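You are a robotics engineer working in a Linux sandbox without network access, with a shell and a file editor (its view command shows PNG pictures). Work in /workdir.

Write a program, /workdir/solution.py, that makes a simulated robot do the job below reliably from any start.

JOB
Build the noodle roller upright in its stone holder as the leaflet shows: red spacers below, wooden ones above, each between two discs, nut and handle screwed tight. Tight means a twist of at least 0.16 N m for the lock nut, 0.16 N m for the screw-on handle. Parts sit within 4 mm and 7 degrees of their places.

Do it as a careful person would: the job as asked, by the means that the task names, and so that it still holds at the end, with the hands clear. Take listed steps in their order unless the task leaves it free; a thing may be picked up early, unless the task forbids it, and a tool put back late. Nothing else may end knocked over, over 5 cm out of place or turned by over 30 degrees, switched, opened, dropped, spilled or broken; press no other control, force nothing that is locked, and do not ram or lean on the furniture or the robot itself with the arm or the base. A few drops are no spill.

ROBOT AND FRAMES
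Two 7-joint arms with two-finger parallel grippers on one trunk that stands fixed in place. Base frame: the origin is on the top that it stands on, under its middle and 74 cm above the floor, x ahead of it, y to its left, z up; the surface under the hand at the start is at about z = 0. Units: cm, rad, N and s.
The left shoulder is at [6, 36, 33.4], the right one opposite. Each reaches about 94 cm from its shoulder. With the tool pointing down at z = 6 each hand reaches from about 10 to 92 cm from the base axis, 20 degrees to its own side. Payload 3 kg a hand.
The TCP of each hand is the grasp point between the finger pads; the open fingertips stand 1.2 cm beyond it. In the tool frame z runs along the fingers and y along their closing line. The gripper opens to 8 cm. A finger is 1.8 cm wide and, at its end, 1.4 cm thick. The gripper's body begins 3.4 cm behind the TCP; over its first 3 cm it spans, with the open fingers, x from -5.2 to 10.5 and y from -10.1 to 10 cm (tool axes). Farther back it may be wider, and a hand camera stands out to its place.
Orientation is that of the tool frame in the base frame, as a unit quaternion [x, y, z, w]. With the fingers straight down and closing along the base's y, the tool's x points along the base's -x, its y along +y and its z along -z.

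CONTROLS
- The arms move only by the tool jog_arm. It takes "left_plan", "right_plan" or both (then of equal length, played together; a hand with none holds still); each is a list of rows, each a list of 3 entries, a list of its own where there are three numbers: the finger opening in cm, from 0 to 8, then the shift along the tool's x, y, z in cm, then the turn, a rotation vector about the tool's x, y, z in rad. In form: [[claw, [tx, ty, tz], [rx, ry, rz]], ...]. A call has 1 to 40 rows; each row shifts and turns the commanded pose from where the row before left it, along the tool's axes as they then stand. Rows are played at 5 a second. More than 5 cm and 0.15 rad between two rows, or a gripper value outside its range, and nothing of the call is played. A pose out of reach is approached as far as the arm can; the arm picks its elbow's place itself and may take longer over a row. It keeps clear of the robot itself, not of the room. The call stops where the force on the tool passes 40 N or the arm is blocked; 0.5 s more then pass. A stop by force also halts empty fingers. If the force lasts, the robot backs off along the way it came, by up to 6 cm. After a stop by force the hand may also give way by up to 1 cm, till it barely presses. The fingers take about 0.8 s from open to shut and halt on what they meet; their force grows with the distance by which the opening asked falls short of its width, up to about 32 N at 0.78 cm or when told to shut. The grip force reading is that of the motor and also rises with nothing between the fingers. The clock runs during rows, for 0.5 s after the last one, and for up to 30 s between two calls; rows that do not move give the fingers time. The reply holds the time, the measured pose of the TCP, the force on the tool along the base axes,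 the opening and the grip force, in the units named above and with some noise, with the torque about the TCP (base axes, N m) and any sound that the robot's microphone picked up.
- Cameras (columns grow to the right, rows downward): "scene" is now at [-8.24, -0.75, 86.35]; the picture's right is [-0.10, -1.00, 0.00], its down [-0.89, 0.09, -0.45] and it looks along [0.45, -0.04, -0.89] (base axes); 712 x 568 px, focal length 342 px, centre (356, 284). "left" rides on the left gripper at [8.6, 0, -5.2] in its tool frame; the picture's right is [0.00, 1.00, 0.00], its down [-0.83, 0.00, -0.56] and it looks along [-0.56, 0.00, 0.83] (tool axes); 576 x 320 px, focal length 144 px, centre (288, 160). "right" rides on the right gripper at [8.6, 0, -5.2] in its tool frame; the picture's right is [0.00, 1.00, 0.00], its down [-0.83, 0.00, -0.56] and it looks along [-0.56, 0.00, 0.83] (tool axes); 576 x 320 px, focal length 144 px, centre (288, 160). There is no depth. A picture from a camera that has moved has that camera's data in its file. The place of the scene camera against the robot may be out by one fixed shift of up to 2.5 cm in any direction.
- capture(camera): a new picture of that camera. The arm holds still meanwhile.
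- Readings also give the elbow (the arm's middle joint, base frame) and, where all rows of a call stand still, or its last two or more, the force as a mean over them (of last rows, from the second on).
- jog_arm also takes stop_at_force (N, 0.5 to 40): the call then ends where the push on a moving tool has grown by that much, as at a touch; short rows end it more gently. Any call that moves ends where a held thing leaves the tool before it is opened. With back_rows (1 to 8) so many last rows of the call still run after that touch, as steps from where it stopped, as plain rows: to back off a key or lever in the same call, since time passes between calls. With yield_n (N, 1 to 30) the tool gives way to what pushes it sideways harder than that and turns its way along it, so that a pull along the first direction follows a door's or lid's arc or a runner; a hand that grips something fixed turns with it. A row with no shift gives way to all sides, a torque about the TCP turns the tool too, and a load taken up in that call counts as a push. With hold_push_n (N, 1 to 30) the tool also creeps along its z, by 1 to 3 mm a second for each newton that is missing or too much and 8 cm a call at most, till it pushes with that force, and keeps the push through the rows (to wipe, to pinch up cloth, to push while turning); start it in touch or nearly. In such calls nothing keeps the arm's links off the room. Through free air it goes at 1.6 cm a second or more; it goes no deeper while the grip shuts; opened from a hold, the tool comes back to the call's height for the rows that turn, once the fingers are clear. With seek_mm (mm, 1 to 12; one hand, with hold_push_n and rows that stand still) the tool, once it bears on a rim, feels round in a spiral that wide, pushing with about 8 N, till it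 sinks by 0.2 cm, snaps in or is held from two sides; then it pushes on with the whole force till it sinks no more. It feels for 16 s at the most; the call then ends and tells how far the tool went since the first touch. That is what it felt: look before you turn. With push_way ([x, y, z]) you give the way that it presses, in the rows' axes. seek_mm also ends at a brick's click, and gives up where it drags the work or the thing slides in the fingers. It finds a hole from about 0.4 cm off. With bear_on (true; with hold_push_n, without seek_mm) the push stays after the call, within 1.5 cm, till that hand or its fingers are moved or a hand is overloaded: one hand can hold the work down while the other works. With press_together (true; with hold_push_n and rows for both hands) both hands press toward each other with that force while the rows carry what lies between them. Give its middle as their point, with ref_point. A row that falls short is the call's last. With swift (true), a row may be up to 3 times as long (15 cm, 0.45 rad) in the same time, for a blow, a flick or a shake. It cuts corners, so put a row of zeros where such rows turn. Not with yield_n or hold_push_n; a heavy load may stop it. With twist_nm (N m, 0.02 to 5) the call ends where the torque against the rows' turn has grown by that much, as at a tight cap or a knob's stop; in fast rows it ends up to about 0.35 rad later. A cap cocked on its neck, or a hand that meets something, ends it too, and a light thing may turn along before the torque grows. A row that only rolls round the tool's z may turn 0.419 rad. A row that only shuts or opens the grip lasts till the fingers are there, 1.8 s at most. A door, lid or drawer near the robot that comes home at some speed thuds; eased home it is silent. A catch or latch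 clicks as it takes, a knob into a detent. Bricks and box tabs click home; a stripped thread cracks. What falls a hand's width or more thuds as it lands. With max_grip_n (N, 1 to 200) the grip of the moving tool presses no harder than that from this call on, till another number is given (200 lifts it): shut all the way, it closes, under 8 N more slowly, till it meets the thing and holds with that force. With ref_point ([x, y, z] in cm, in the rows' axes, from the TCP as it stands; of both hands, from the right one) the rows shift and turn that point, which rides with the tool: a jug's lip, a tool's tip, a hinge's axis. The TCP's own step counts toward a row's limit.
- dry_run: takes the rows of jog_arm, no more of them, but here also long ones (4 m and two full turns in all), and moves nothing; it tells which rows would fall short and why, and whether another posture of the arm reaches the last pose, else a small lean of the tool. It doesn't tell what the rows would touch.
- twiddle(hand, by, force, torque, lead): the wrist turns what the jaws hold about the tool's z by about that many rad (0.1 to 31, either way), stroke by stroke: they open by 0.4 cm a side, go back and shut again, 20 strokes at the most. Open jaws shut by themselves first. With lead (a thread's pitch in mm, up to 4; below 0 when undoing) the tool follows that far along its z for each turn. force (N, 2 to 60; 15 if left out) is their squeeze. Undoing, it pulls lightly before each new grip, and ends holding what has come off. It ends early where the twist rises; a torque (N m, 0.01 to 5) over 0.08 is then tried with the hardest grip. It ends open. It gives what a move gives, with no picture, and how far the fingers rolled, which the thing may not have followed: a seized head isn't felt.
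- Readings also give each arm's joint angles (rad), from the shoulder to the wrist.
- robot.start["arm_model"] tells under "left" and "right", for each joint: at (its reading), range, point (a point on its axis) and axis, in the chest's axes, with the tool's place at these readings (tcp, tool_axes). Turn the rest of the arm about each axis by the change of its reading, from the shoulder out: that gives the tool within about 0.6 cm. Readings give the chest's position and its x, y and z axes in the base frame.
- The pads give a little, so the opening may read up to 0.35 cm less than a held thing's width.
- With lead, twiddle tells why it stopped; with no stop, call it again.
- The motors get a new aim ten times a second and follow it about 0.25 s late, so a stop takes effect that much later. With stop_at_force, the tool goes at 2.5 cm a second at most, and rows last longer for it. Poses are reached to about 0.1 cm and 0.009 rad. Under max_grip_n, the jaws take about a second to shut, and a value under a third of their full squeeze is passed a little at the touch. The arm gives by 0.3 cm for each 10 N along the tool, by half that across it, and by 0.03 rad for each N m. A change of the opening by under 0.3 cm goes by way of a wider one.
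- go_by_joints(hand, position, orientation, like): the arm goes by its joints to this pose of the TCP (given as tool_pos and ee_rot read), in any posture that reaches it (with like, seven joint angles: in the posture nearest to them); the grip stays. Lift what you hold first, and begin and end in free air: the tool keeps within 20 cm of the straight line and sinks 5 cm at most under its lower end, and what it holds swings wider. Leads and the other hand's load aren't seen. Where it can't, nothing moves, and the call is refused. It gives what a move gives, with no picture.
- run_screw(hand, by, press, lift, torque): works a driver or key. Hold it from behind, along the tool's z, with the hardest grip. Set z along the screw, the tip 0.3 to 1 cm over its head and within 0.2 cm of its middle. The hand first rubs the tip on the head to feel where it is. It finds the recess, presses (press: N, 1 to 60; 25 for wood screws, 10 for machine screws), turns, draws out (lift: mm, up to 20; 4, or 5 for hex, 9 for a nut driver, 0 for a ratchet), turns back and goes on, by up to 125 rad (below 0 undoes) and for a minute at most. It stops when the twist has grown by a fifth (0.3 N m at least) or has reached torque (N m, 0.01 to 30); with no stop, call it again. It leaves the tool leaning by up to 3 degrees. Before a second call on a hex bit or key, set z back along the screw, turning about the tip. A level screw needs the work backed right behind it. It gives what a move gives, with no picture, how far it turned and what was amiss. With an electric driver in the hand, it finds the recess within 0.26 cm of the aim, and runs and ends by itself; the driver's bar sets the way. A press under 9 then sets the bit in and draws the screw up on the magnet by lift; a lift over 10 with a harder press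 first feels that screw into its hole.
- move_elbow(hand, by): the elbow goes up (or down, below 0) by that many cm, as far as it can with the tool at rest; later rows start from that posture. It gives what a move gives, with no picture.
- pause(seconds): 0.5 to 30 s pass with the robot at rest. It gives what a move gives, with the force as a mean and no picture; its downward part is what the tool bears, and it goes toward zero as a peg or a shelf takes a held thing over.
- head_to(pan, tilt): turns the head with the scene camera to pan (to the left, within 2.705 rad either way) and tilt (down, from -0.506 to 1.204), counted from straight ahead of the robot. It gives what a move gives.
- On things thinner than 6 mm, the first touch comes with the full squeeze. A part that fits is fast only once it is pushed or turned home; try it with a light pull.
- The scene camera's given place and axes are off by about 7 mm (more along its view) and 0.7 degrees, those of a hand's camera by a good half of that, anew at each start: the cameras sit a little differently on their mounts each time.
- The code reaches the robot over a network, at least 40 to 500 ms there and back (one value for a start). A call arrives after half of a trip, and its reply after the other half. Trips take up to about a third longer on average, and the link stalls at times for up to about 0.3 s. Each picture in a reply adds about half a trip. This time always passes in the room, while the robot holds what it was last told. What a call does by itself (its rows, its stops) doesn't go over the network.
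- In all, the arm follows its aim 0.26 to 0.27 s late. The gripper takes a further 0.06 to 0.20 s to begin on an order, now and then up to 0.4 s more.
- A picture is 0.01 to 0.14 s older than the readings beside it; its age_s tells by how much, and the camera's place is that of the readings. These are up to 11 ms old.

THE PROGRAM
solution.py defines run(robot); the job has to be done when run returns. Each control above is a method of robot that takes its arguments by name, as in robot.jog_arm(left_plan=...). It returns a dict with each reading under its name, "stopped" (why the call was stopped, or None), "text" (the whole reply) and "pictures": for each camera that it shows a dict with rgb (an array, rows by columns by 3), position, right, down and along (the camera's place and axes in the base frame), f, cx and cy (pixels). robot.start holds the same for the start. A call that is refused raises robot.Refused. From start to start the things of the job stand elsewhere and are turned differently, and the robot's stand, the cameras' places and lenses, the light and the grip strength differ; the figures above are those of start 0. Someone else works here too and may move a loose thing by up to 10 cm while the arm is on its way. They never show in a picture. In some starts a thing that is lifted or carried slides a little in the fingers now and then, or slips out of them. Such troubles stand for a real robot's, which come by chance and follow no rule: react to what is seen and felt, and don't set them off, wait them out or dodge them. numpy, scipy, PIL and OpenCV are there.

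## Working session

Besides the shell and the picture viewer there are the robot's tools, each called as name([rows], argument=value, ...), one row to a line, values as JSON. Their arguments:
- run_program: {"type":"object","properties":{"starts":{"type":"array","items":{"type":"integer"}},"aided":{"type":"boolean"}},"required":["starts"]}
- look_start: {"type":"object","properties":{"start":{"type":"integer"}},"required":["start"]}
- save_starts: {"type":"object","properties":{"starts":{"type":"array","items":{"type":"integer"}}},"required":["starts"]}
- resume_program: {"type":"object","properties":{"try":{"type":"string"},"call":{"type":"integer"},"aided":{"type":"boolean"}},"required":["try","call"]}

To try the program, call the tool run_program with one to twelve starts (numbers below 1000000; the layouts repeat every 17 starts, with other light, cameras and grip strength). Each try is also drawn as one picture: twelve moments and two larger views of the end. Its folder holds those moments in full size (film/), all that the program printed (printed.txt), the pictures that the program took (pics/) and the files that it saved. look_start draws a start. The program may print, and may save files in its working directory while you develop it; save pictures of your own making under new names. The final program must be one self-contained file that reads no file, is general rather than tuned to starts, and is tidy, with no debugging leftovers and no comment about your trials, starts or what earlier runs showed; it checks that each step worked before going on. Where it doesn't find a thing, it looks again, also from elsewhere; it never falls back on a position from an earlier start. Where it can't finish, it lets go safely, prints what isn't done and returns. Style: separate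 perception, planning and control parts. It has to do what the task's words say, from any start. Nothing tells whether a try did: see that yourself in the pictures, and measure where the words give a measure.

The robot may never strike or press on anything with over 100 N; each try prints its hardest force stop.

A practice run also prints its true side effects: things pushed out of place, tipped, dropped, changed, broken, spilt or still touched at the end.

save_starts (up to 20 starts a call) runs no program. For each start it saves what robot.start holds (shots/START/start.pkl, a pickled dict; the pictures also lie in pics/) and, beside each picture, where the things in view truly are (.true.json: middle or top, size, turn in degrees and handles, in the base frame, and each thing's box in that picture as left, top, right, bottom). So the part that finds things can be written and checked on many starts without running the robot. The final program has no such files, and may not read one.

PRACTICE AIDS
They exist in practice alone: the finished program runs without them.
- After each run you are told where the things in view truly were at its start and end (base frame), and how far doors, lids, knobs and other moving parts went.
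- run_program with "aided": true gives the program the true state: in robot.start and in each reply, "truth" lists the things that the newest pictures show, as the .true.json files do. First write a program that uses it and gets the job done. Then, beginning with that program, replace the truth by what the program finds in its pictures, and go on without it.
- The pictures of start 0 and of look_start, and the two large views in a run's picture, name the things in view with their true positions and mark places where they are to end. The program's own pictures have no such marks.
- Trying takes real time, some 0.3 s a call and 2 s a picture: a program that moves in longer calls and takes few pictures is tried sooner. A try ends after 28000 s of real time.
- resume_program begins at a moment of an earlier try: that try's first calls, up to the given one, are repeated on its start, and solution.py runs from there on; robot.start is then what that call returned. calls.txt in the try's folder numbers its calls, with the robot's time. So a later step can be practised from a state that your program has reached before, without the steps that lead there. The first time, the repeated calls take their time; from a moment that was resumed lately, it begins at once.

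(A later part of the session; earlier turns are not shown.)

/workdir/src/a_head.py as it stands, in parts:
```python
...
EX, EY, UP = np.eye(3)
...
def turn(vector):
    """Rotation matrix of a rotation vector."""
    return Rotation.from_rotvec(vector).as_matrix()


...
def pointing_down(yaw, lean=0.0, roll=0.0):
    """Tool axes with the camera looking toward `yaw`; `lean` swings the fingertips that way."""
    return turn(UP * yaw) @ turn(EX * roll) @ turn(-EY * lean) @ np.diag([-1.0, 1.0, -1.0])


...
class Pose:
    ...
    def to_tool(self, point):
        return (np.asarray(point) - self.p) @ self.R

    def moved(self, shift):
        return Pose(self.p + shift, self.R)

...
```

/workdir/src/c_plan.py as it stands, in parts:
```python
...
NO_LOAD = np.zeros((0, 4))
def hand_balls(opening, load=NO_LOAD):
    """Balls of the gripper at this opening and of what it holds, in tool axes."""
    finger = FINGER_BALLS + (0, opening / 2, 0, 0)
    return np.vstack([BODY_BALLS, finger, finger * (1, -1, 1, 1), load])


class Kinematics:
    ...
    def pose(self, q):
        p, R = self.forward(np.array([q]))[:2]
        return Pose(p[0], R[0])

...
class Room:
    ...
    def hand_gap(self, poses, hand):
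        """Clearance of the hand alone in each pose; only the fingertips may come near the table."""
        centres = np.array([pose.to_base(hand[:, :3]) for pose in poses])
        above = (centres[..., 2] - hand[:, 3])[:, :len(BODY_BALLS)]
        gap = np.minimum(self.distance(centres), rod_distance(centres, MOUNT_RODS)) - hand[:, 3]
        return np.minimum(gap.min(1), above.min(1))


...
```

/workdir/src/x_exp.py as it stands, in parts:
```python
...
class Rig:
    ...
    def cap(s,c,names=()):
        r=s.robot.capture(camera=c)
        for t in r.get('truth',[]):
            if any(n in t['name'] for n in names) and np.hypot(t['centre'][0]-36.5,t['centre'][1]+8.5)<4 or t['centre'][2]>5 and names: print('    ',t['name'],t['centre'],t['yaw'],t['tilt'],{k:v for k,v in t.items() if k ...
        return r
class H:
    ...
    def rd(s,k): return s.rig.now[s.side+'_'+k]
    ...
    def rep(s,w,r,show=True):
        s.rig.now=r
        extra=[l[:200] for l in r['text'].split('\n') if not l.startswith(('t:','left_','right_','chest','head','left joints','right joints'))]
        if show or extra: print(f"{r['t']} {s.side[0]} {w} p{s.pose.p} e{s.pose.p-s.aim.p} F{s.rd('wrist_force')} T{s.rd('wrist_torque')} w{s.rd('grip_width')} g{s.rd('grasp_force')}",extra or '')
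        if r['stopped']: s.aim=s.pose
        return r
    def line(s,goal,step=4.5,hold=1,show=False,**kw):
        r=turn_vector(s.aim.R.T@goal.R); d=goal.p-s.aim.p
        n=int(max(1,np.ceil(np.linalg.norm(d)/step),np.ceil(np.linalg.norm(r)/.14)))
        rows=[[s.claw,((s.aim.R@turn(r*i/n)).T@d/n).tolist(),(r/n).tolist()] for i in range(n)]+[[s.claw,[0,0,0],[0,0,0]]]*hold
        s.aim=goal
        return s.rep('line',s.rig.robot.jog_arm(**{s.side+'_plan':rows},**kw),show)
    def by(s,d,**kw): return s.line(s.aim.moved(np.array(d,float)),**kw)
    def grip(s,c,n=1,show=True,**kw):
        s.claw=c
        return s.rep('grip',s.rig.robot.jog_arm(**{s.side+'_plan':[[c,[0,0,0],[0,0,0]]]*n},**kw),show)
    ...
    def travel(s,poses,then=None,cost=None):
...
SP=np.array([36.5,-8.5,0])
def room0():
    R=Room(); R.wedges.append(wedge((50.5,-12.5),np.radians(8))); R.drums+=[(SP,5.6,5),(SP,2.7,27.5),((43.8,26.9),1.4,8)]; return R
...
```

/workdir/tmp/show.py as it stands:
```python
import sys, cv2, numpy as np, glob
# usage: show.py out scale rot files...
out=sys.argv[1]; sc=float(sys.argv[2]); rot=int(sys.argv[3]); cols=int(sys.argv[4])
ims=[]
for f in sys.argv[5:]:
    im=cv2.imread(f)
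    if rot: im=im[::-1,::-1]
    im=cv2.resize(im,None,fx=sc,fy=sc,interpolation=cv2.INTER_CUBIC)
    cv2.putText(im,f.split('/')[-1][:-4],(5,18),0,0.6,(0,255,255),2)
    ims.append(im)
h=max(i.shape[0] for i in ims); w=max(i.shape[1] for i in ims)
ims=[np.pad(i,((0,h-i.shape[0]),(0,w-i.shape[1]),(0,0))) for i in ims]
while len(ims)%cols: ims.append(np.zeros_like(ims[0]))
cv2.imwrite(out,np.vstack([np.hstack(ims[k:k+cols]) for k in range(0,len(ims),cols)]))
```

View /workdir/tmp/m.png

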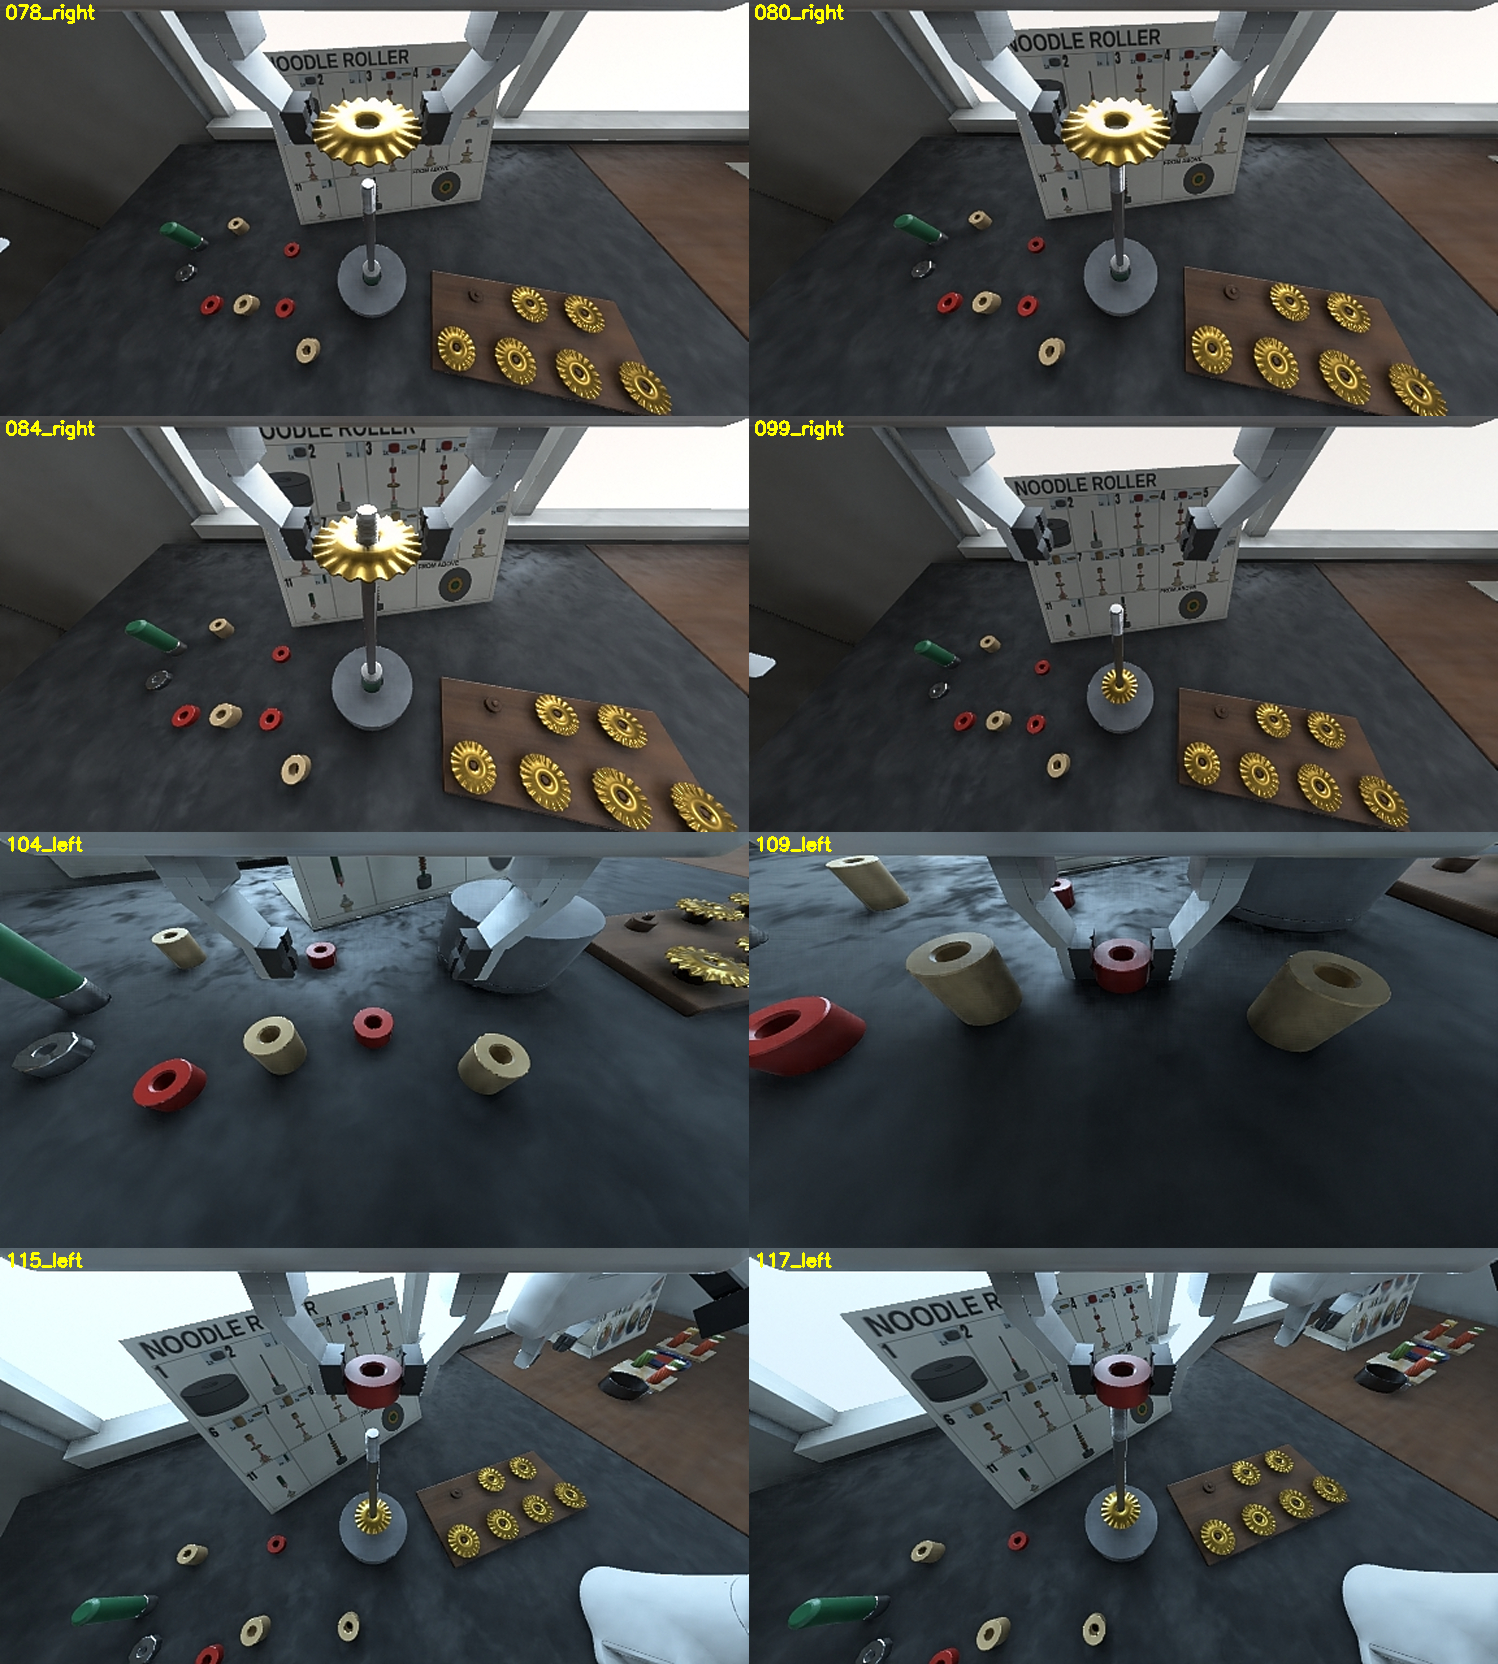

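```bash
cd /workdir && cat > src/x_more.py <<'EOF'
def settle(h,goal,tol=.06,n=3):
    for i in range(n):
        e=goal.p-h.pose.p
        if np.linalg.norm(e)<tol: break
        h.by(e,hold=1)
    return goal.p-h.pose.p
def pick(rig,h,xy,z,opening,zc,up=5):
    poses=[];cost=[]
    for lean in (0,-.15,.15,-.3,.3):
        for y in np.arange(0,6.28,np.pi/6):
            R=pointing_down(y,lean); poses.append(Pose(np.array([*xy,zc])-R[:,2]*(z-zc)+up*UP,R)); cost.append(abs(lean)*3)
    gap=rig.room.hand_gap([p.moved(-up*UP) for p in poses],hand_balls(opening))
    k=h.travel(poses,then=-up*UP,cost=-np.minimum(gap,1.5)*2+cost); rig.cap(h.side)
    h.claw=opening; h.by([0,0,-up/2]); h.by([0,0,-up/2],hold=2); settle(h,poses[k].moved(-up*UP),.1,1); p0=h.pose; h.grip(0,2)
    loc=poses[k].moved(-up*UP).to_tool(np.array([*xy,zc])); loc=p0.to_tool(np.array([*xy,zc])); loc[1]=0
    h.by([0,0,up]); h.load=np.array([[0,0,.5,1.5]])
    return p0.R,loc
def bring(rig,h,R,loc,zc,tip):
    poses=[]
    for y in np.arange(0,6.28,np.pi/6):
        Q=turn(UP*y)@R; poses.append(Pose(np.array([tip[0],tip[1],zc])-Q@loc,Q))
    return poses[h.travel(poses,then=-6*UP)]
def put(rig,h,R,loc,half,opening,tip):
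    g=bring(rig,h,R,loc,tip[2]+half+3,tip); rig.cap(h.side)
    for off in ((0,0),(.2,0),(-.2,0),(0,.2),(0,-.2)):
        a=g.moved(np.array([*off,-2.3])); h.line(a); e=settle(h,a,.07,2)
        r=h.by([0,0,-2.2-half],step=.4,show=True,stop_at_force=4)
        if not r['stopped']: break
        h.line(a)
    h.grip(opening,3,show=False); h.load=NO_LOAD; h.by([0,0,6])
def park(rig,h):
    s=1 if h.side=='left' else -1
    h.travel([Pose(np.array([36,s*36,25.]),pointing_down(y)) for y in np.arange(0,6.28,np.pi/4)])
def show(rig,cam,names):
    r=rig.robot.capture(camera=cam)
    for t in r.get('truth',[]):
        if any(n in t['name'] for n in names): print('    ',t['name'],t['centre'],t['yaw'],t['tilt'],{k:v for k,v in t.items() if k not in('name','centre','yaw','tilt','size','foot_top_z','box')} or '')
EOF
cat src/a_head.py src/c_plan.py src/x_exp.py src/x_more.py > solution.py; cat >> solution.py <<'EOF'
def run(robot):
    rig=Rig(robot); L,R=rig.h['left'],rig.h['right']; rig.room=room0(); tip=SP+[0,0,27.4]
    D=[(27.0,-20.9),(25.7,-29.0),(24.3,-37.1),(22.9,-45.2),(32.8,-34.4),(31.5,-42.5)]
    S=[((32.7,18.7),1.3),((42.6,7.5),1.3),((32.7,12.5),2.5),((26.7,0.9),2.5),((47.7,20.0),2.5)]
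    for i,d in enumerate(D):
        park(rig,L)
        Q,loc=pick(rig,R,d,2.7,6.8,2.2); put(rig,R,Q,loc,.3,6.5,tip); park(rig,R)
        if i<5:
            xy,hh=S[i]; Q,loc=pick(rig,L,xy,1.45 if hh<2 else 1.8,5,hh/2); put(rig,L,Q,loc,hh/2,4.5,tip)
    show(rig,'scene',['disc','spacer','spindle'])
EOF
```

```text
(no output)
```

resume_program(try="008_start0", call=111, aided=true)

```text
start 0: the program ran to its end; ended at 535 s after 224 calls; force stops 0; side effects: none; picture: runs/009_start0/film.png
truly, at the start (base frame, cm): roller spindle middle [20.4, 18.0, 1.0], turned 147.0 degrees; fluted disc middle [27.0, -20.9, 2.2], turned -100.0 degrees; short spacer middle [32.3, 6.1, 0.6], turned 79.0 degrees; fluted disc middle [25.7, -29.0, 2.2], turned -100.0 degrees; short spacer middle [32.7, 18.7, 0.6], turned -86.0 degrees; fluted disc middle [24.3, -37.1, 2.2], turned -100.0 degrees; short spacer middle [42.6, 7.5, 0.6], turned -32.0 degrees; fluted disc middle [22.9, -45.2, 2.2], turned -100.0 degrees; long spacer middle [32.7, 12.5, 1.3], turned 170.0 degrees; fluted disc middle [34.2, -26.3, 2.2], turned -100.0 degrees; long spacer middle [26.7, 0.9, 1.3], turned -89.0 degrees; fluted disc middle [32.8, -34.4, 2.2], turned -100.0 degrees; long spacer middle [47.7, 20.0, 1.3], turned -71.0 degrees; fluted disc middle [31.5, -42.5, 2.2], turned -100.0 degrees; lock nut middle [38.0, 26.3, 0.6], turned -79.0 degrees; screw-on handle middle [43.8, 26.9, 4.0], turned -82.0 degrees
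truly, at the end (base frame, cm): roller spindle middle [36.5, -8.4, 14.2], turned -101.0 degrees; fluted disc middle [36.6, -8.5, 11.1], turned 137.0 degrees; fluted disc middle [36.5, -8.4, 13.0], turned 173.0 degrees; fluted disc middle [36.5, -8.5, 14.8], turned -169.0 degrees; short spacer middle [36.5, -8.5, 13.9], turned -38.0 degrees; fluted disc middle [36.5, -8.4, 18.0], turned -101.0 degrees; long spacer middle [36.5, -8.5, 16.4], turned 167.0 degrees; fluted disc middle [36.5, -8.4, 9.3], turned -100.0 degrees; fluted disc middle [36.5, -8.4, 21.1], turned 171.0 degrees; long spacer middle [36.5, -8.4, 22.7], turned -44.0 degrees; fluted disc middle [36.5, -8.4, 24.2], turned -160.0 degrees; lock nut middle [38.0, 26.3, 0.6], turned -79.0 degrees; screw-on handle middle [43.8, 26.9, 4.0], turned -82.0 degrees; peg board middle [28.9, -33.7, 1.2], turned -100.0 degrees; stone holder middle [36.5, -8.5, 2.5], turned -90.0 degrees; leaflet middle [61.4, -11.9, 13.3], turned -81.0 degrees
.05, 0.01] w2.71 g32.0 
424.8 l travel hops 3 plan 0.2 g2.8 8.2 sl0.43 dq0.03 q[ 0.47 -0.01  0.5   2.11  0.01  1.05 -3.22]
432.1 l line p[36.45 -8.42 26.48] e[-0.03  0.08 -0.05] F[-0.9, 0.5, 0.1] T[0.0, -0.03, 0.02] w2.71 g31.7 
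439.9 l travel hops 2 plan 0.0 g18.6 10.4 sl0.19 dq0.03 q[ 1.   -1.22 -1.02  2.85 -0.96  1.38 -3.17]
443.6 r travel hops 1 plan 0.0 g6.5 8.6 sl0.21 dq0.00 q[ 0.72  0.3  -0.83  2.64 -2.48 -0.37 -1.24]
449.1 r grip p[ 32.78 -34.42   2.74] e[-0.02 -0.02  0.04] F[-1.2, 0.4, 0.1] T[-0.01, -0.01, -0.02] w4.98 g32.1 
refused [ 32.81 -34.52   7.62] [ 56.81 -35.43  36.67]
refused [ 32.81 -34.52   7.62] [ 52.39 -30.19  22.34]
459.4 r travel hops 2 plan 0.1 g1.8 8.4 sl0.42 dq0.03 q[ 1.28 -0.45 -0.52  2.53 -0.26  1.03 -1.15]
463.7 r line p[36.5  -8.48 26.43] e[ 0.02 -0.01 -0.02] F[0.1, 0.1, -0.6] T[-0.01, 0.01, -0.02] w4.99 g31.5 
469.5 r travel hops 1 plan 0.0 g17.9 8.9 sl0.19 dq0.01 q[ 1.06 -1.3  -1.06  2.84 -1.    1.46  0.02]
474.2 l travel hops 2 plan 0.0 g2.3 8.6 sl0.44 dq0.01 q[ 2.32 -0.71 -2.04  2.39 -0.98  0.84 -2.62]
479.1 l grip p[47.72 19.92  1.76] e[-0.05 -0.04 -0.03] F[0.1, -0.3, -0.7] T[0.02, 0.01, 0.0] w2.69 g32.4 
485.0 l travel hops 2 plan 0.0 g2.7 8.3 sl0.87 dq0.04 q[ 1.95  0.07 -1.04  2.03  0.2   1.17 -2.31]
492.2 l line p[36.48 -8.38 26.38] e[ 0.01  0.08 -0.02] F[0.2, 0.5, 0.4] T[0.01, 0.02, 0.02] w2.69 g32.2 
499.7 l travel hops 2 plan 0.0 g17.7 8.3 sl0.19 dq0.05 q[ 1.03 -1.26 -1.04  2.85 -0.98  1.41 -2.36]
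504.6 r travel hops 2 plan 0.0 g6.5 9.3 sl0.22 dq0.02 q[ 0.43  0.29 -0.86  2.66 -2.46 -0.36 -0.01]
511.4 r grip p[ 31.51 -42.36   2.78] e[-0.12  0.05 -0.06] F[0.3, 0.9, 0.2] T[0.0, 0.02, 0.0] w5.04 g31.7 
refused [ 31.62 -42.41   7.78] [ 54.85 -31.98  30.13]
refused [ 31.62 -42.41   7.78] [ 52.37 -36.7   20.91]
521.4 r travel hops 2 plan 0.0 g1.8 10.2 sl0.45 dq0.06 q[ 1.72 -0.64 -0.9   2.5  -0.55  1.14  0.14]
528.2 r line p[36.58 -8.45 26.41] e[ 0.02 -0.05 -0.03] F[0.2, -0.5, -1.0] T[-0.02, -0.01, -0.03] w5.04 g31.6 
534.7 r travel hops 2 plan 0.0 g17.9 8.9 sl0.19 dq0.01 q[ 1.06 -1.3  -1.06  2.84 -1.    1.45  0.01]
     roller spindle [36.5, -8.4, 14.2] -101.0 0 
     fluted disc [36.6, -8.5, 11.1] 137.0 0 
     fluted disc [36.5, -8.4, 13.0] 173.0 0 
     fluted disc [36.5, -8.5, 14.8] -169.0 0 
     fluted disc [36.5, -8.4, 18.0] -101.0 0 
     fluted disc [36.5, -8.4, 9.3] -100.0 0 
     fluted disc [36.5, -8.4, 21.1] 171.0 0 
     long spacer [36.5, -8.4, 22.7] -44.0 0 
     fluted disc [36.5, -8.4, 24.2] -160.0 0
```

```bash
cd /workdir; grep -v travel runs/009_start0/printed.txt | cut -c1-220 | head -70; tail -3 runs/009_start0/calls.txt
```

```text
185.4 r grip p[ 26.93 -20.99   2.68] e[-0.07 -0.02 -0.01] F[-0.3, -0.3, 0.2] T[-0.03, -0.01, 0.01] w4.98 g32.4 
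refused [ 26.99 -20.93   7.67] [ 37.08 -46.14  10.12]
refused [ 26.99 -20.93   7.67] [ 37.95 -30.98   7.78]
203.3 r line p[36.35 -8.54 26.43] e[-0.05 -0.01  0.07] F[0.3, -0.1, -0.3] T[0.01, 0.0, 0.0] w4.98 g32.2 
204.9 r grip p[36.35 -8.54 26.42] e[-0.05 -0.01  0.06] F[-1.0, 0.6, 0.2] T[-0.03, 0.01, -0.01] w6.49 g0.1 ['heard: thud']
217.4 l grip p[32.64 18.73  1.54] e[-0.06  0.03  0.09] F[-0.2, -0.1, 0.4] T[0.0, -0.01, -0.01] w2.72 g31.9 
228.8 l line p[36.5  -8.51 26.69] e[ 0.   -0.01 -0.01] F[0.2, -0.5, -0.5] T[0.0, 0.03, 0.03] w2.72 g31.8 
245.8 r grip p[ 25.68 -28.93   2.67] e[-0.02  0.07 -0.03] F[-0.2, -0.4, 0.2] T[-0.01, 0.02, 0.02] w5.0 g31.9 
refused [ 25.73 -28.97   7.67] [ 52.03 -20.85  27.75]
refused [ 40.19 -21.07  16.27] [ 52.03 -20.85  27.75]
264.6 r line p[36.45 -8.48 26.37] e[-0.04 -0.01 -0.06] F[-0.6, 0.6, -0.3] T[-0.01, 0.01, 0.0] w5.0 g31.7 
282.9 l grip p[42.57  7.47  1.38] e[-0.07  0.04  0.02] F[0.2, 0.1, -0.1] T[-0.01, 0.01, 0.0] w2.64 g32.1 
298.4 l line p[36.49 -8.42 26.67] e[ 0.07 -0.06  0.03] F[-0.5, 0.7, -0.2] T[-0.01, 0.0, -0.01] w2.64 g32.4 
300.3 l grip p[36.5  -8.42 26.67] e[ 0.08 -0.06  0.03] F[-0.4, -0.6, 0.4] T[-0.01, 0.0, 0.01] w4.49 g0.1 ['heard: thud']
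317.4 r grip p[ 24.4  -36.97   2.69] e[-0.05 -0.08 -0.03] F[-0.6, -0.7, -0.5] T[-0.04, -0.03, -0.01] w5.02 g31.7 
refused [ 24.38 -36.91   7.66] [ 53.16 -20.09  31.34]
331.6 r line p[36.64 -8.48 26.34] e[ 0.02  0.09 -0.03] F[-0.3, 0.0, -1.0] T[0.01, 0.02, -0.02] w5.01 g32.1 
333.3 r grip p[36.64 -8.48 26.34] e[ 0.02  0.09 -0.03] F[0.1, -0.1, 0.0] T[-0.04, -0.02, -0.02] w6.51 g0.1 ['heard: thud']
347.7 l grip p[32.7  12.44  1.86] e[0.14 0.08 0.  ] F[0.9, -0.7, -0.2] T[-0.01, 0.01, 0.02] w2.65 g31.9 
refused [32.57 12.52  6.87] [25.87 26.91  8.57]
refused [32.57 12.52  6.87] [30.06 19.36  7.9 ]
361.1 l line p[36.48 -8.48 26.51] e[-0.02  0.02 -0.01] F[1.2, -0.4, 0.0] T[-0.02, 0.03, -0.01] w2.65 g32.2 
362.8 l grip p[36.48 -8.48 26.52] e[-0.02  0.02 -0.  ] F[-0.6, 0.0, 0.2] T[-0.03, 0.02, -0.01] w4.46 g0.2 ['heard: thud']
380.7 r grip p[ 22.93 -45.4    2.72] e[0.05 0.04 0.05] F[-0.1, -0.7, 0.3] T[0.02, -0.01, -0.04] w5.03 g31.9 
refused [ 22.86 -45.46   7.66] [ 45.46 -29.22  15.59]
397.1 r line p[36.69 -8.65 26.59] e[-0.04  0.11  0.09] F[0.3, 0.1, -0.6] T[-0.02, -0.02, 0.02] w5.02 g31.3 
416.6 l grip p[26.69  0.96  1.84] e[ 0.05 -0.1   0.01] F[-0.6, 0.3, -0.2] T[0.0, 0.05, 0.01] w2.71 g32.0 
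432.1 l line p[36.45 -8.42 26.48] e[-0.03  0.08 -0.05] F[-0.9, 0.5, 0.1] T[0.0, -0.03, 0.02] w2.71 g31.7 
449.1 r grip p[ 32.78 -34.42   2.74] e[-0.02 -0.02  0.04] F[-1.2, 0.4, 0.1] T[-0.01, -0.01, -0.02] w4.98 g32.1 
refused [ 32.81 -34.52   7.62] [ 56.81 -35.43  36.67]
refused [ 32.81 -34.52   7.62] [ 52.39 -30.19  22.34]
463.7 r line p[36.5  -8.48 26.43] e[ 0.02 -0.01 -0.02] F[0.1, 0.1, -0.6] T[-0.01, 0.01, -0.02] w4.99 g31.5 
479.1 l grip p[47.72 19.92  1.76] e[-0.05 -0.04 -0.03] F[0.1, -0.3, -0.7] T[0.02, 0.01, 0.0] w2.69 g32.4 
492.2 l line p[36.48 -8.38 26.38] e[ 0.01  0.08 -0.02] F[0.2, 0.5, 0.4] T[0.01, 0.02, 0.02] w2.69 g32.2 
511.4 r grip p[ 31.51 -42.36   2.78] e[-0.12  0.05 -0.06] F[0.3, 0.9, 0.2] T[0.0, 0.02, 0.0] w5.04 g31.7 
refused [ 31.62 -42.41   7.78] [ 54.85 -31.98  30.13]
refused [ 31.62 -42.41   7.78] [ 52.37 -36.7   20.91]
528.2 r line p[36.58 -8.45 26.41] e[ 0.02 -0.05 -0.03] F[0.2, -0.5, -1.0] T[-0.02, -0.01, -0.03] w5.04 g31.6 
     roller spindle [36.5, -8.4, 14.2] -101.0 0 
     fluted disc [36.6, -8.5, 11.1] 137.0 0 
     fluted disc [36.5, -8.4, 13.0] 173.0 0 
     fluted disc [36.5, -8.5, 14.8] -169.0 0 
     fluted disc [36.5, -8.4, 18.0] -101.0 0 
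     fluted disc [36.5, -8.4, 9.3] -100.0 0 
     fluted disc [36.5, -8.4, 21.1] 171.0 0 
     long spacer [36.5, -8.4, 22.7] -44.0 0 
     fluted disc [36.5, -8.4, 24.2] -160.0 0 
321 532.9 s go_by_joints
322 534.7 s go_by_joints
323 535.1 s capture
```

View /workdir/runs/009_start0/film.png

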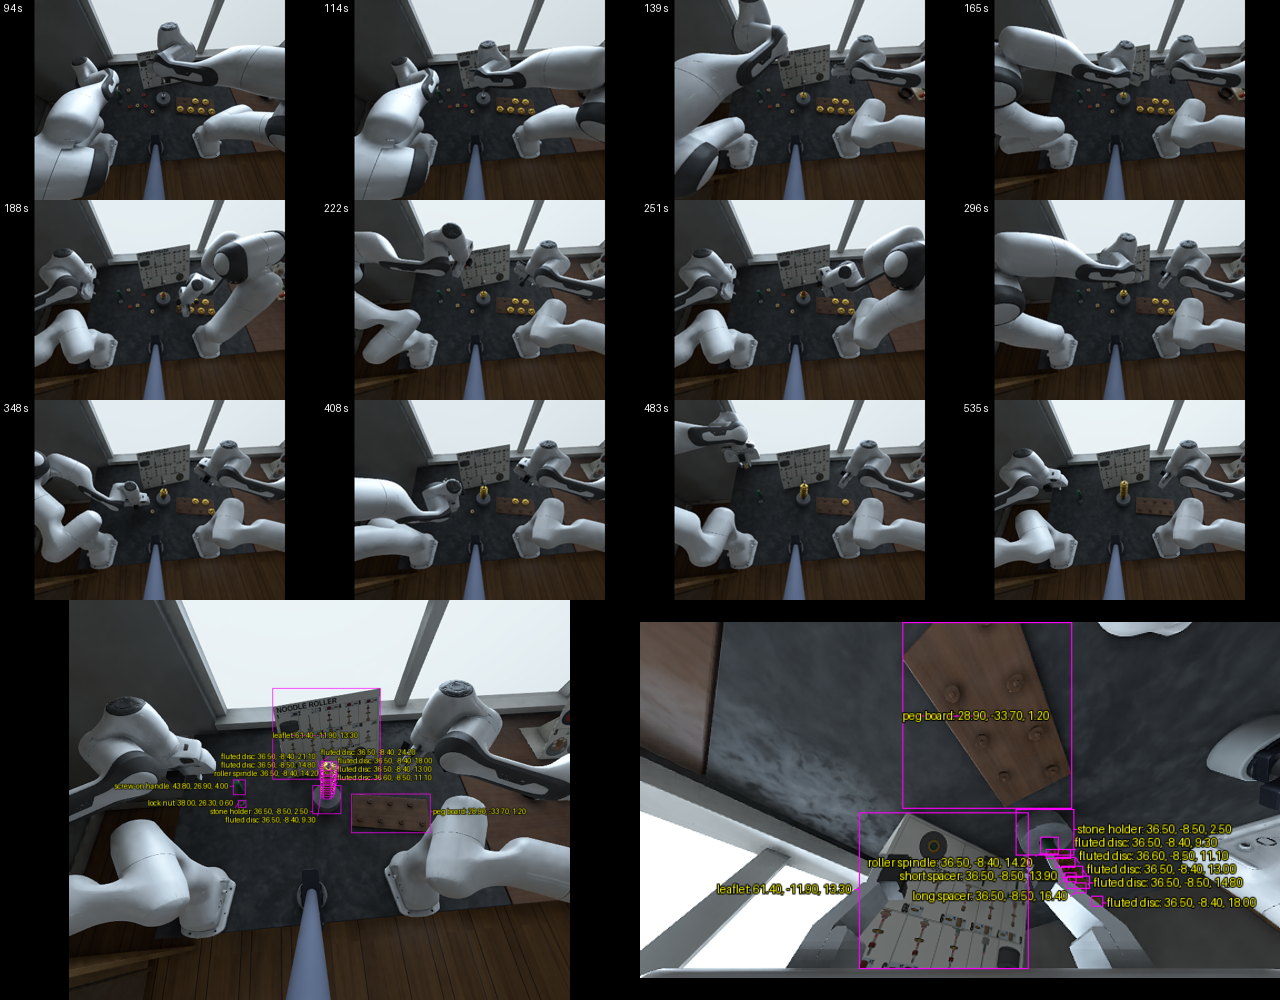

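```bash
cd /workdir && cat >> src/x_more.py <<'EOF'
def tw(rig,h,**kw):
    t=time.time()
    r=rig.robot.twiddle(hand=h.side,**kw); print(kw,'real',round(time.time()-t)); h.rep('twiddle',r); h.aim=h.pose; h.claw=round(h.rd('grip_width'),1); print('   q',h.q,{k:v for k,v in r.items() if not k.startswith(('left','right','chest','head')) and k not in('text','truth','pictures')})
    return r
EOF
cat src/a_head.py src/c_plan.py src/x_exp.py src/x_more.py > solution.py; cat >> solution.py <<'EOF'
def run(robot):
    rig=Rig(robot); L,R=rig.h['left'],rig.h['right']; rig.room=room0(); tip=SP+[0,.05,27.4]
    Q,loc=pick(rig,L,(38,26.3),1.4,5,.55); print(loc)
    g=bring(rig,L,Q,loc,tip[2]+.55+3,tip); rig.cap('left')
    a=g.moved(np.array([0,0,-2.3])); L.line(a); settle(L,a,.07,2)
    L.by([0,0,-2.5],step=.2,show=True,stop_at_force=4); show(rig,'left',['nut','spindle'])
    tw(rig,L,by=6.28,lead=2); show(rig,'left',['nut','spindle'])
    tw(rig,L,by=12.56,lead=2); show(rig,'left',['nut','spindle']); show(rig,'right',['nut','spindle'])
EOF
```

```text
(no output)
```

resume_program(try="009_start0", call=323, aided=true)

```text
start 0: the program ran to its end; ended at 643 s after 19 calls; force stops 0; side effects: none; picture: runs/010_start0/film.png
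truly, at the start (base frame, cm): roller spindle middle [20.4, 18.0, 1.0], turned 147.0 degrees; fluted disc middle [27.0, -20.9, 2.2], turned -100.0 degrees; short spacer middle [32.3, 6.1, 0.6], turned 79.0 degrees; fluted disc middle [25.7, -29.0, 2.2], turned -100.0 degrees; short spacer middle [32.7, 18.7, 0.6], turned -86.0 degrees; fluted disc middle [24.3, -37.1, 2.2], turned -100.0 degrees; short spacer middle [42.6, 7.5, 0.6], turned -32.0 degrees; fluted disc middle [22.9, -45.2, 2.2], turned -100.0 degrees; long spacer middle [32.7, 12.5, 1.3], turned 170.0 degrees; fluted disc middle [34.2, -26.3, 2.2], turned -100.0 degrees; long spacer middle [26.7, 0.9, 1.3], turned -89.0 degrees; fluted disc middle [32.8, -34.4, 2.2], turned -100.0 degrees; long spacer middle [47.7, 20.0, 1.3], turned -71.0 degrees; fluted disc middle [31.5, -42.5, 2.2], turned -100.0 degrees; lock nut middle [38.0, 26.3, 0.6], turned -79.0 degrees; screw-on handle middle [43.8, 26.9, 4.0], turned -82.0 degrees
truly, at the end (base frame, cm): roller spindle middle [36.4, -8.5, 14.2], turned 109.0 degrees; fluted disc middle [36.4, -8.4, 11.1], turned -11.0 degrees; fluted disc middle [36.4, -8.5, 13.0], turned 24.0 degrees; fluted disc middle [36.4, -8.5, 14.8], turned 48.0 degrees; short spacer middle [36.4, -8.5, 13.9], turned 173.0 degrees; fluted disc middle [36.4, -8.5, 18.0], turned 106.0 degrees; long spacer middle [36.5, -8.4, 16.4], turned 15.0 degrees; fluted disc middle [36.5, -8.5, 9.3], turned 110.0 degrees; fluted disc middle [36.4, -8.5, 21.1], turned 22.0 degrees; long spacer middle [36.5, -8.5, 22.7], turned 167.0 degrees; fluted disc middle [36.5, -8.5, 24.2], turned 51.0 degrees; lock nut middle [36.4, -8.5, 25.9], turned -78.0 degrees; screw-on handle middle [43.8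, 26.9, 4.0], turned -82.0 degrees; stone holder middle [36.5, -8.5, 2.5], turned -90.0 degrees; peg board middle [28.9, -33.7, 1.2], turned -100.0 degrees; leaflet middle [61.4, -11.9, 13.3], turned -81.0 degrees
540.5 l travel hops 1 plan 0.0 g2.2 8.3 sl0.27 dq0.03 q[ 1.73 -0.93 -1.81  2.77 -1.51  0.89 -2.41]
545.2 l grip p[37.97 26.27  1.33] e[-0.03 -0.03 -0.07] F[0.1, 0.5, 0.2] T[0.0, -0.06, -0.02] w2.8 g31.9 
[0.   0.   0.79]
553.5 l travel hops 3 plan 0.2 g2.2 8.7 sl0.45 dq0.08 q[ 2.34 -0.06 -1.35  2.12 -0.08  1.03 -2.65]
560.3 l line p[36.46 -8.36 27.02] e[-0.02 -0.01  0.14] F[0.6, -0.5, 0.6] T[-0.01, 0.0, -0.01] w2.8 g31.7 ["stopped in row 14 (left hand): the force on the tool changed by as much as was asked; the commanded pose now lies on the row's line, as far along as the tool got"]
     roller spindle [36.5, -8.4, 14.2] -101.0 0 
     lock nut [36.4, -8.4, 26.2] -79.0 0 
{'by': 6.28, 'lead': 2} real 71
588.8 l twiddle p[36.55 -8.33 26.92] e[ 0.09  0.03 -0.1 ] F[-0.5, 0.0, -0.3] T[-0.04, 0.04, 0.04] w4.45 g0.0 ['fingers rolled: 6.283', 'strokes: 3']
   q [ 1.51  0.05 -0.55  2.19  0.03  0.9  -2.72] {'stopped': None, 't': 588.8, 'fingers rolled': 6.283, 'strokes': 3}
     roller spindle [36.4, -8.5, 14.2] 179.0 0 
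     lock nut [36.4, -8.5, 26.1] -79.0 0 
{'by': 12.56, 'lead': 2} real 154
641.6 l twiddle p[36.55 -8.39 26.63] e[ 0.   -0.06 -0.29] F[-0.3, 0.4, 0.1] T[-0.02, 0.02, 0.01] w4.44 g0.1 ['fingers rolled: 12.566', 'strokes: 5']
   q [ 0.78  0.04  0.19  2.2  -0.    0.88 -2.69] {'stopped': None, 't': 641.6, 'fingers rolled': 12.566, 'strokes': 5}
     roller spindle [36.4, -8.5, 14.2] 109.0 0 
     lock nut [36.4, -8.5, 25.9] -78.0 0 
     roller spindle [36.4, -8.5, 14.2] 109.0 0 
     lock nut [36.4, -8.5, 25.9] -78.0 0
```

```bash
cd /workdir; ls runs/002_start0/pics runs/004_start0/pics runs/010_start0/pics | grep png | tr '\n' ' '; ls tmp; tail -22 runs/010_start0/calls.txt;  python3 tmp/show.py tmp/m.png 1.3 1 2 runs/010_start0/pics/*.png
```

```text
000_left.png 000_right.png 000_scene.png 003_right.png 005_right.png 008_right.png 010_right.png 012_right.png 015_right.png 017_right.png 021_right.png 023_right.png 028_left.png 030_left.png 033_left.png 035_left.png 038_left.png 040_scene.png 000_left.png 000_right.png 000_scene.png 005_left.png 007_left.png 011_left.png 013_left.png 017_left.png 021_right.png 022_left.png 025_right.png 028_right.png 029_left.png 030_scene.png 032_left.png 033_right.png 376_scene.png 378_left.png 386_left.png 390_left.png 393_left.png 396_left.png 397_right.png a.png
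last.sh
leaf.py
leaf003.png
leaf005.png
leaf008.png
leaf010.png
leaf012.png
m.png
m0.png
m12.png
m6.png
mont.py
rect.py
show.py
t1.py
t2.py
t3.py
t4.py
t5.py
t6.py
321 535.3 s go_by_joints
322 537.3 s go_by_joints
323 537.7 s capture
324 540.5 s go_by_joints
325 540.8 s capture
326 542.3 s jog_arm
327 543.7 s jog_arm
328 545.2 s jog_arm
329 546.7 s jog_arm
330 548.4 s go_by_joints
331 551.2 s go_by_joints
332 553.5 s go_by_joints
333 553.9 s capture
334 555.3 s jog_arm
335 556.6 s jog_arm
336 560.3 s jog_arm
337 560.6 s capture
338 588.8 s twiddle
339 589.2 s capture
340 641.6 s twiddle
341 642.0 s capture
342 642.6 s capture
```

View /workdir/tmp/m.png

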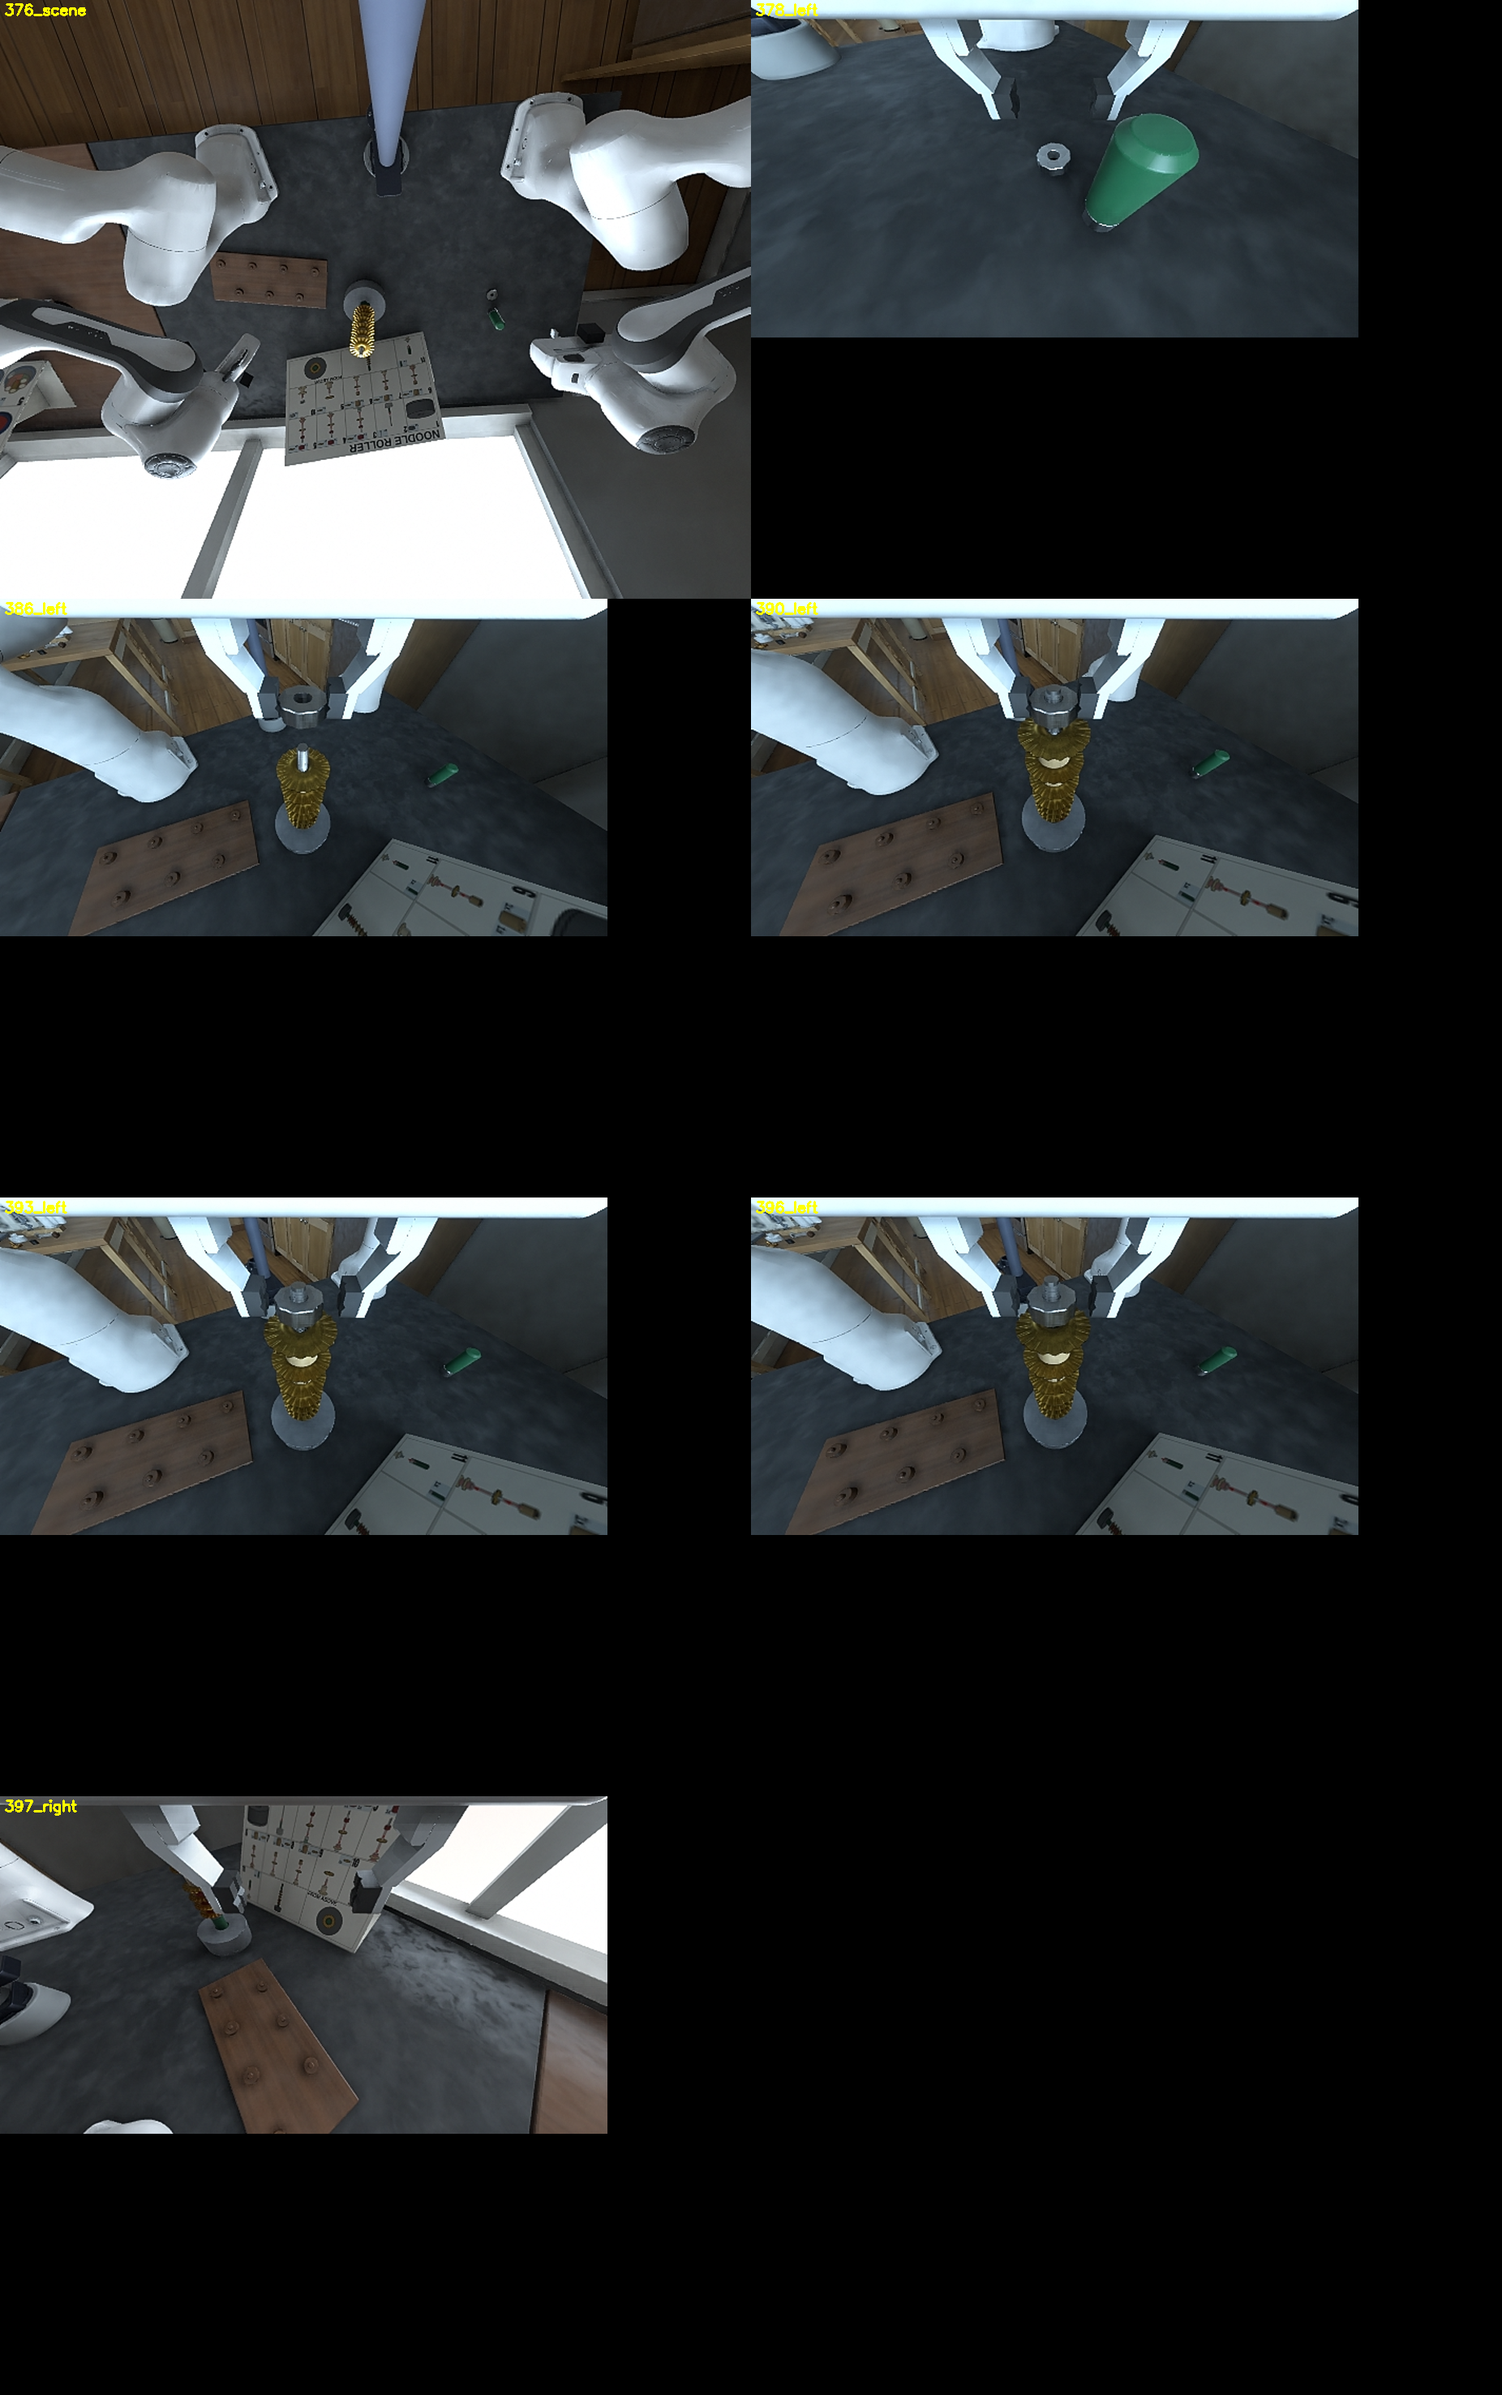

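```bash
cd /workdir && python3 -c "
import cv2
for f in ['leaf003','leaf005','leaf008','leaf010','leaf012']: print(f,cv2.imread('tmp/'+f+'.png').shape)
im=cv2.imread('tmp/leaf005.png'); cv2.imwrite('tmp/m.png',cv2.resize(im,None,fx=1000/im.shape[1],fy=1000/im.shape[1],interpolation=cv2.INTER_AREA))
"
```

```text
leaf003 (1120, 1316, 3)
leaf005 (1120, 1316, 3)
leaf008 (1120, 1316, 3)
leaf010 (1120, 1316, 3)
leaf012 (1120, 1316, 3)
```

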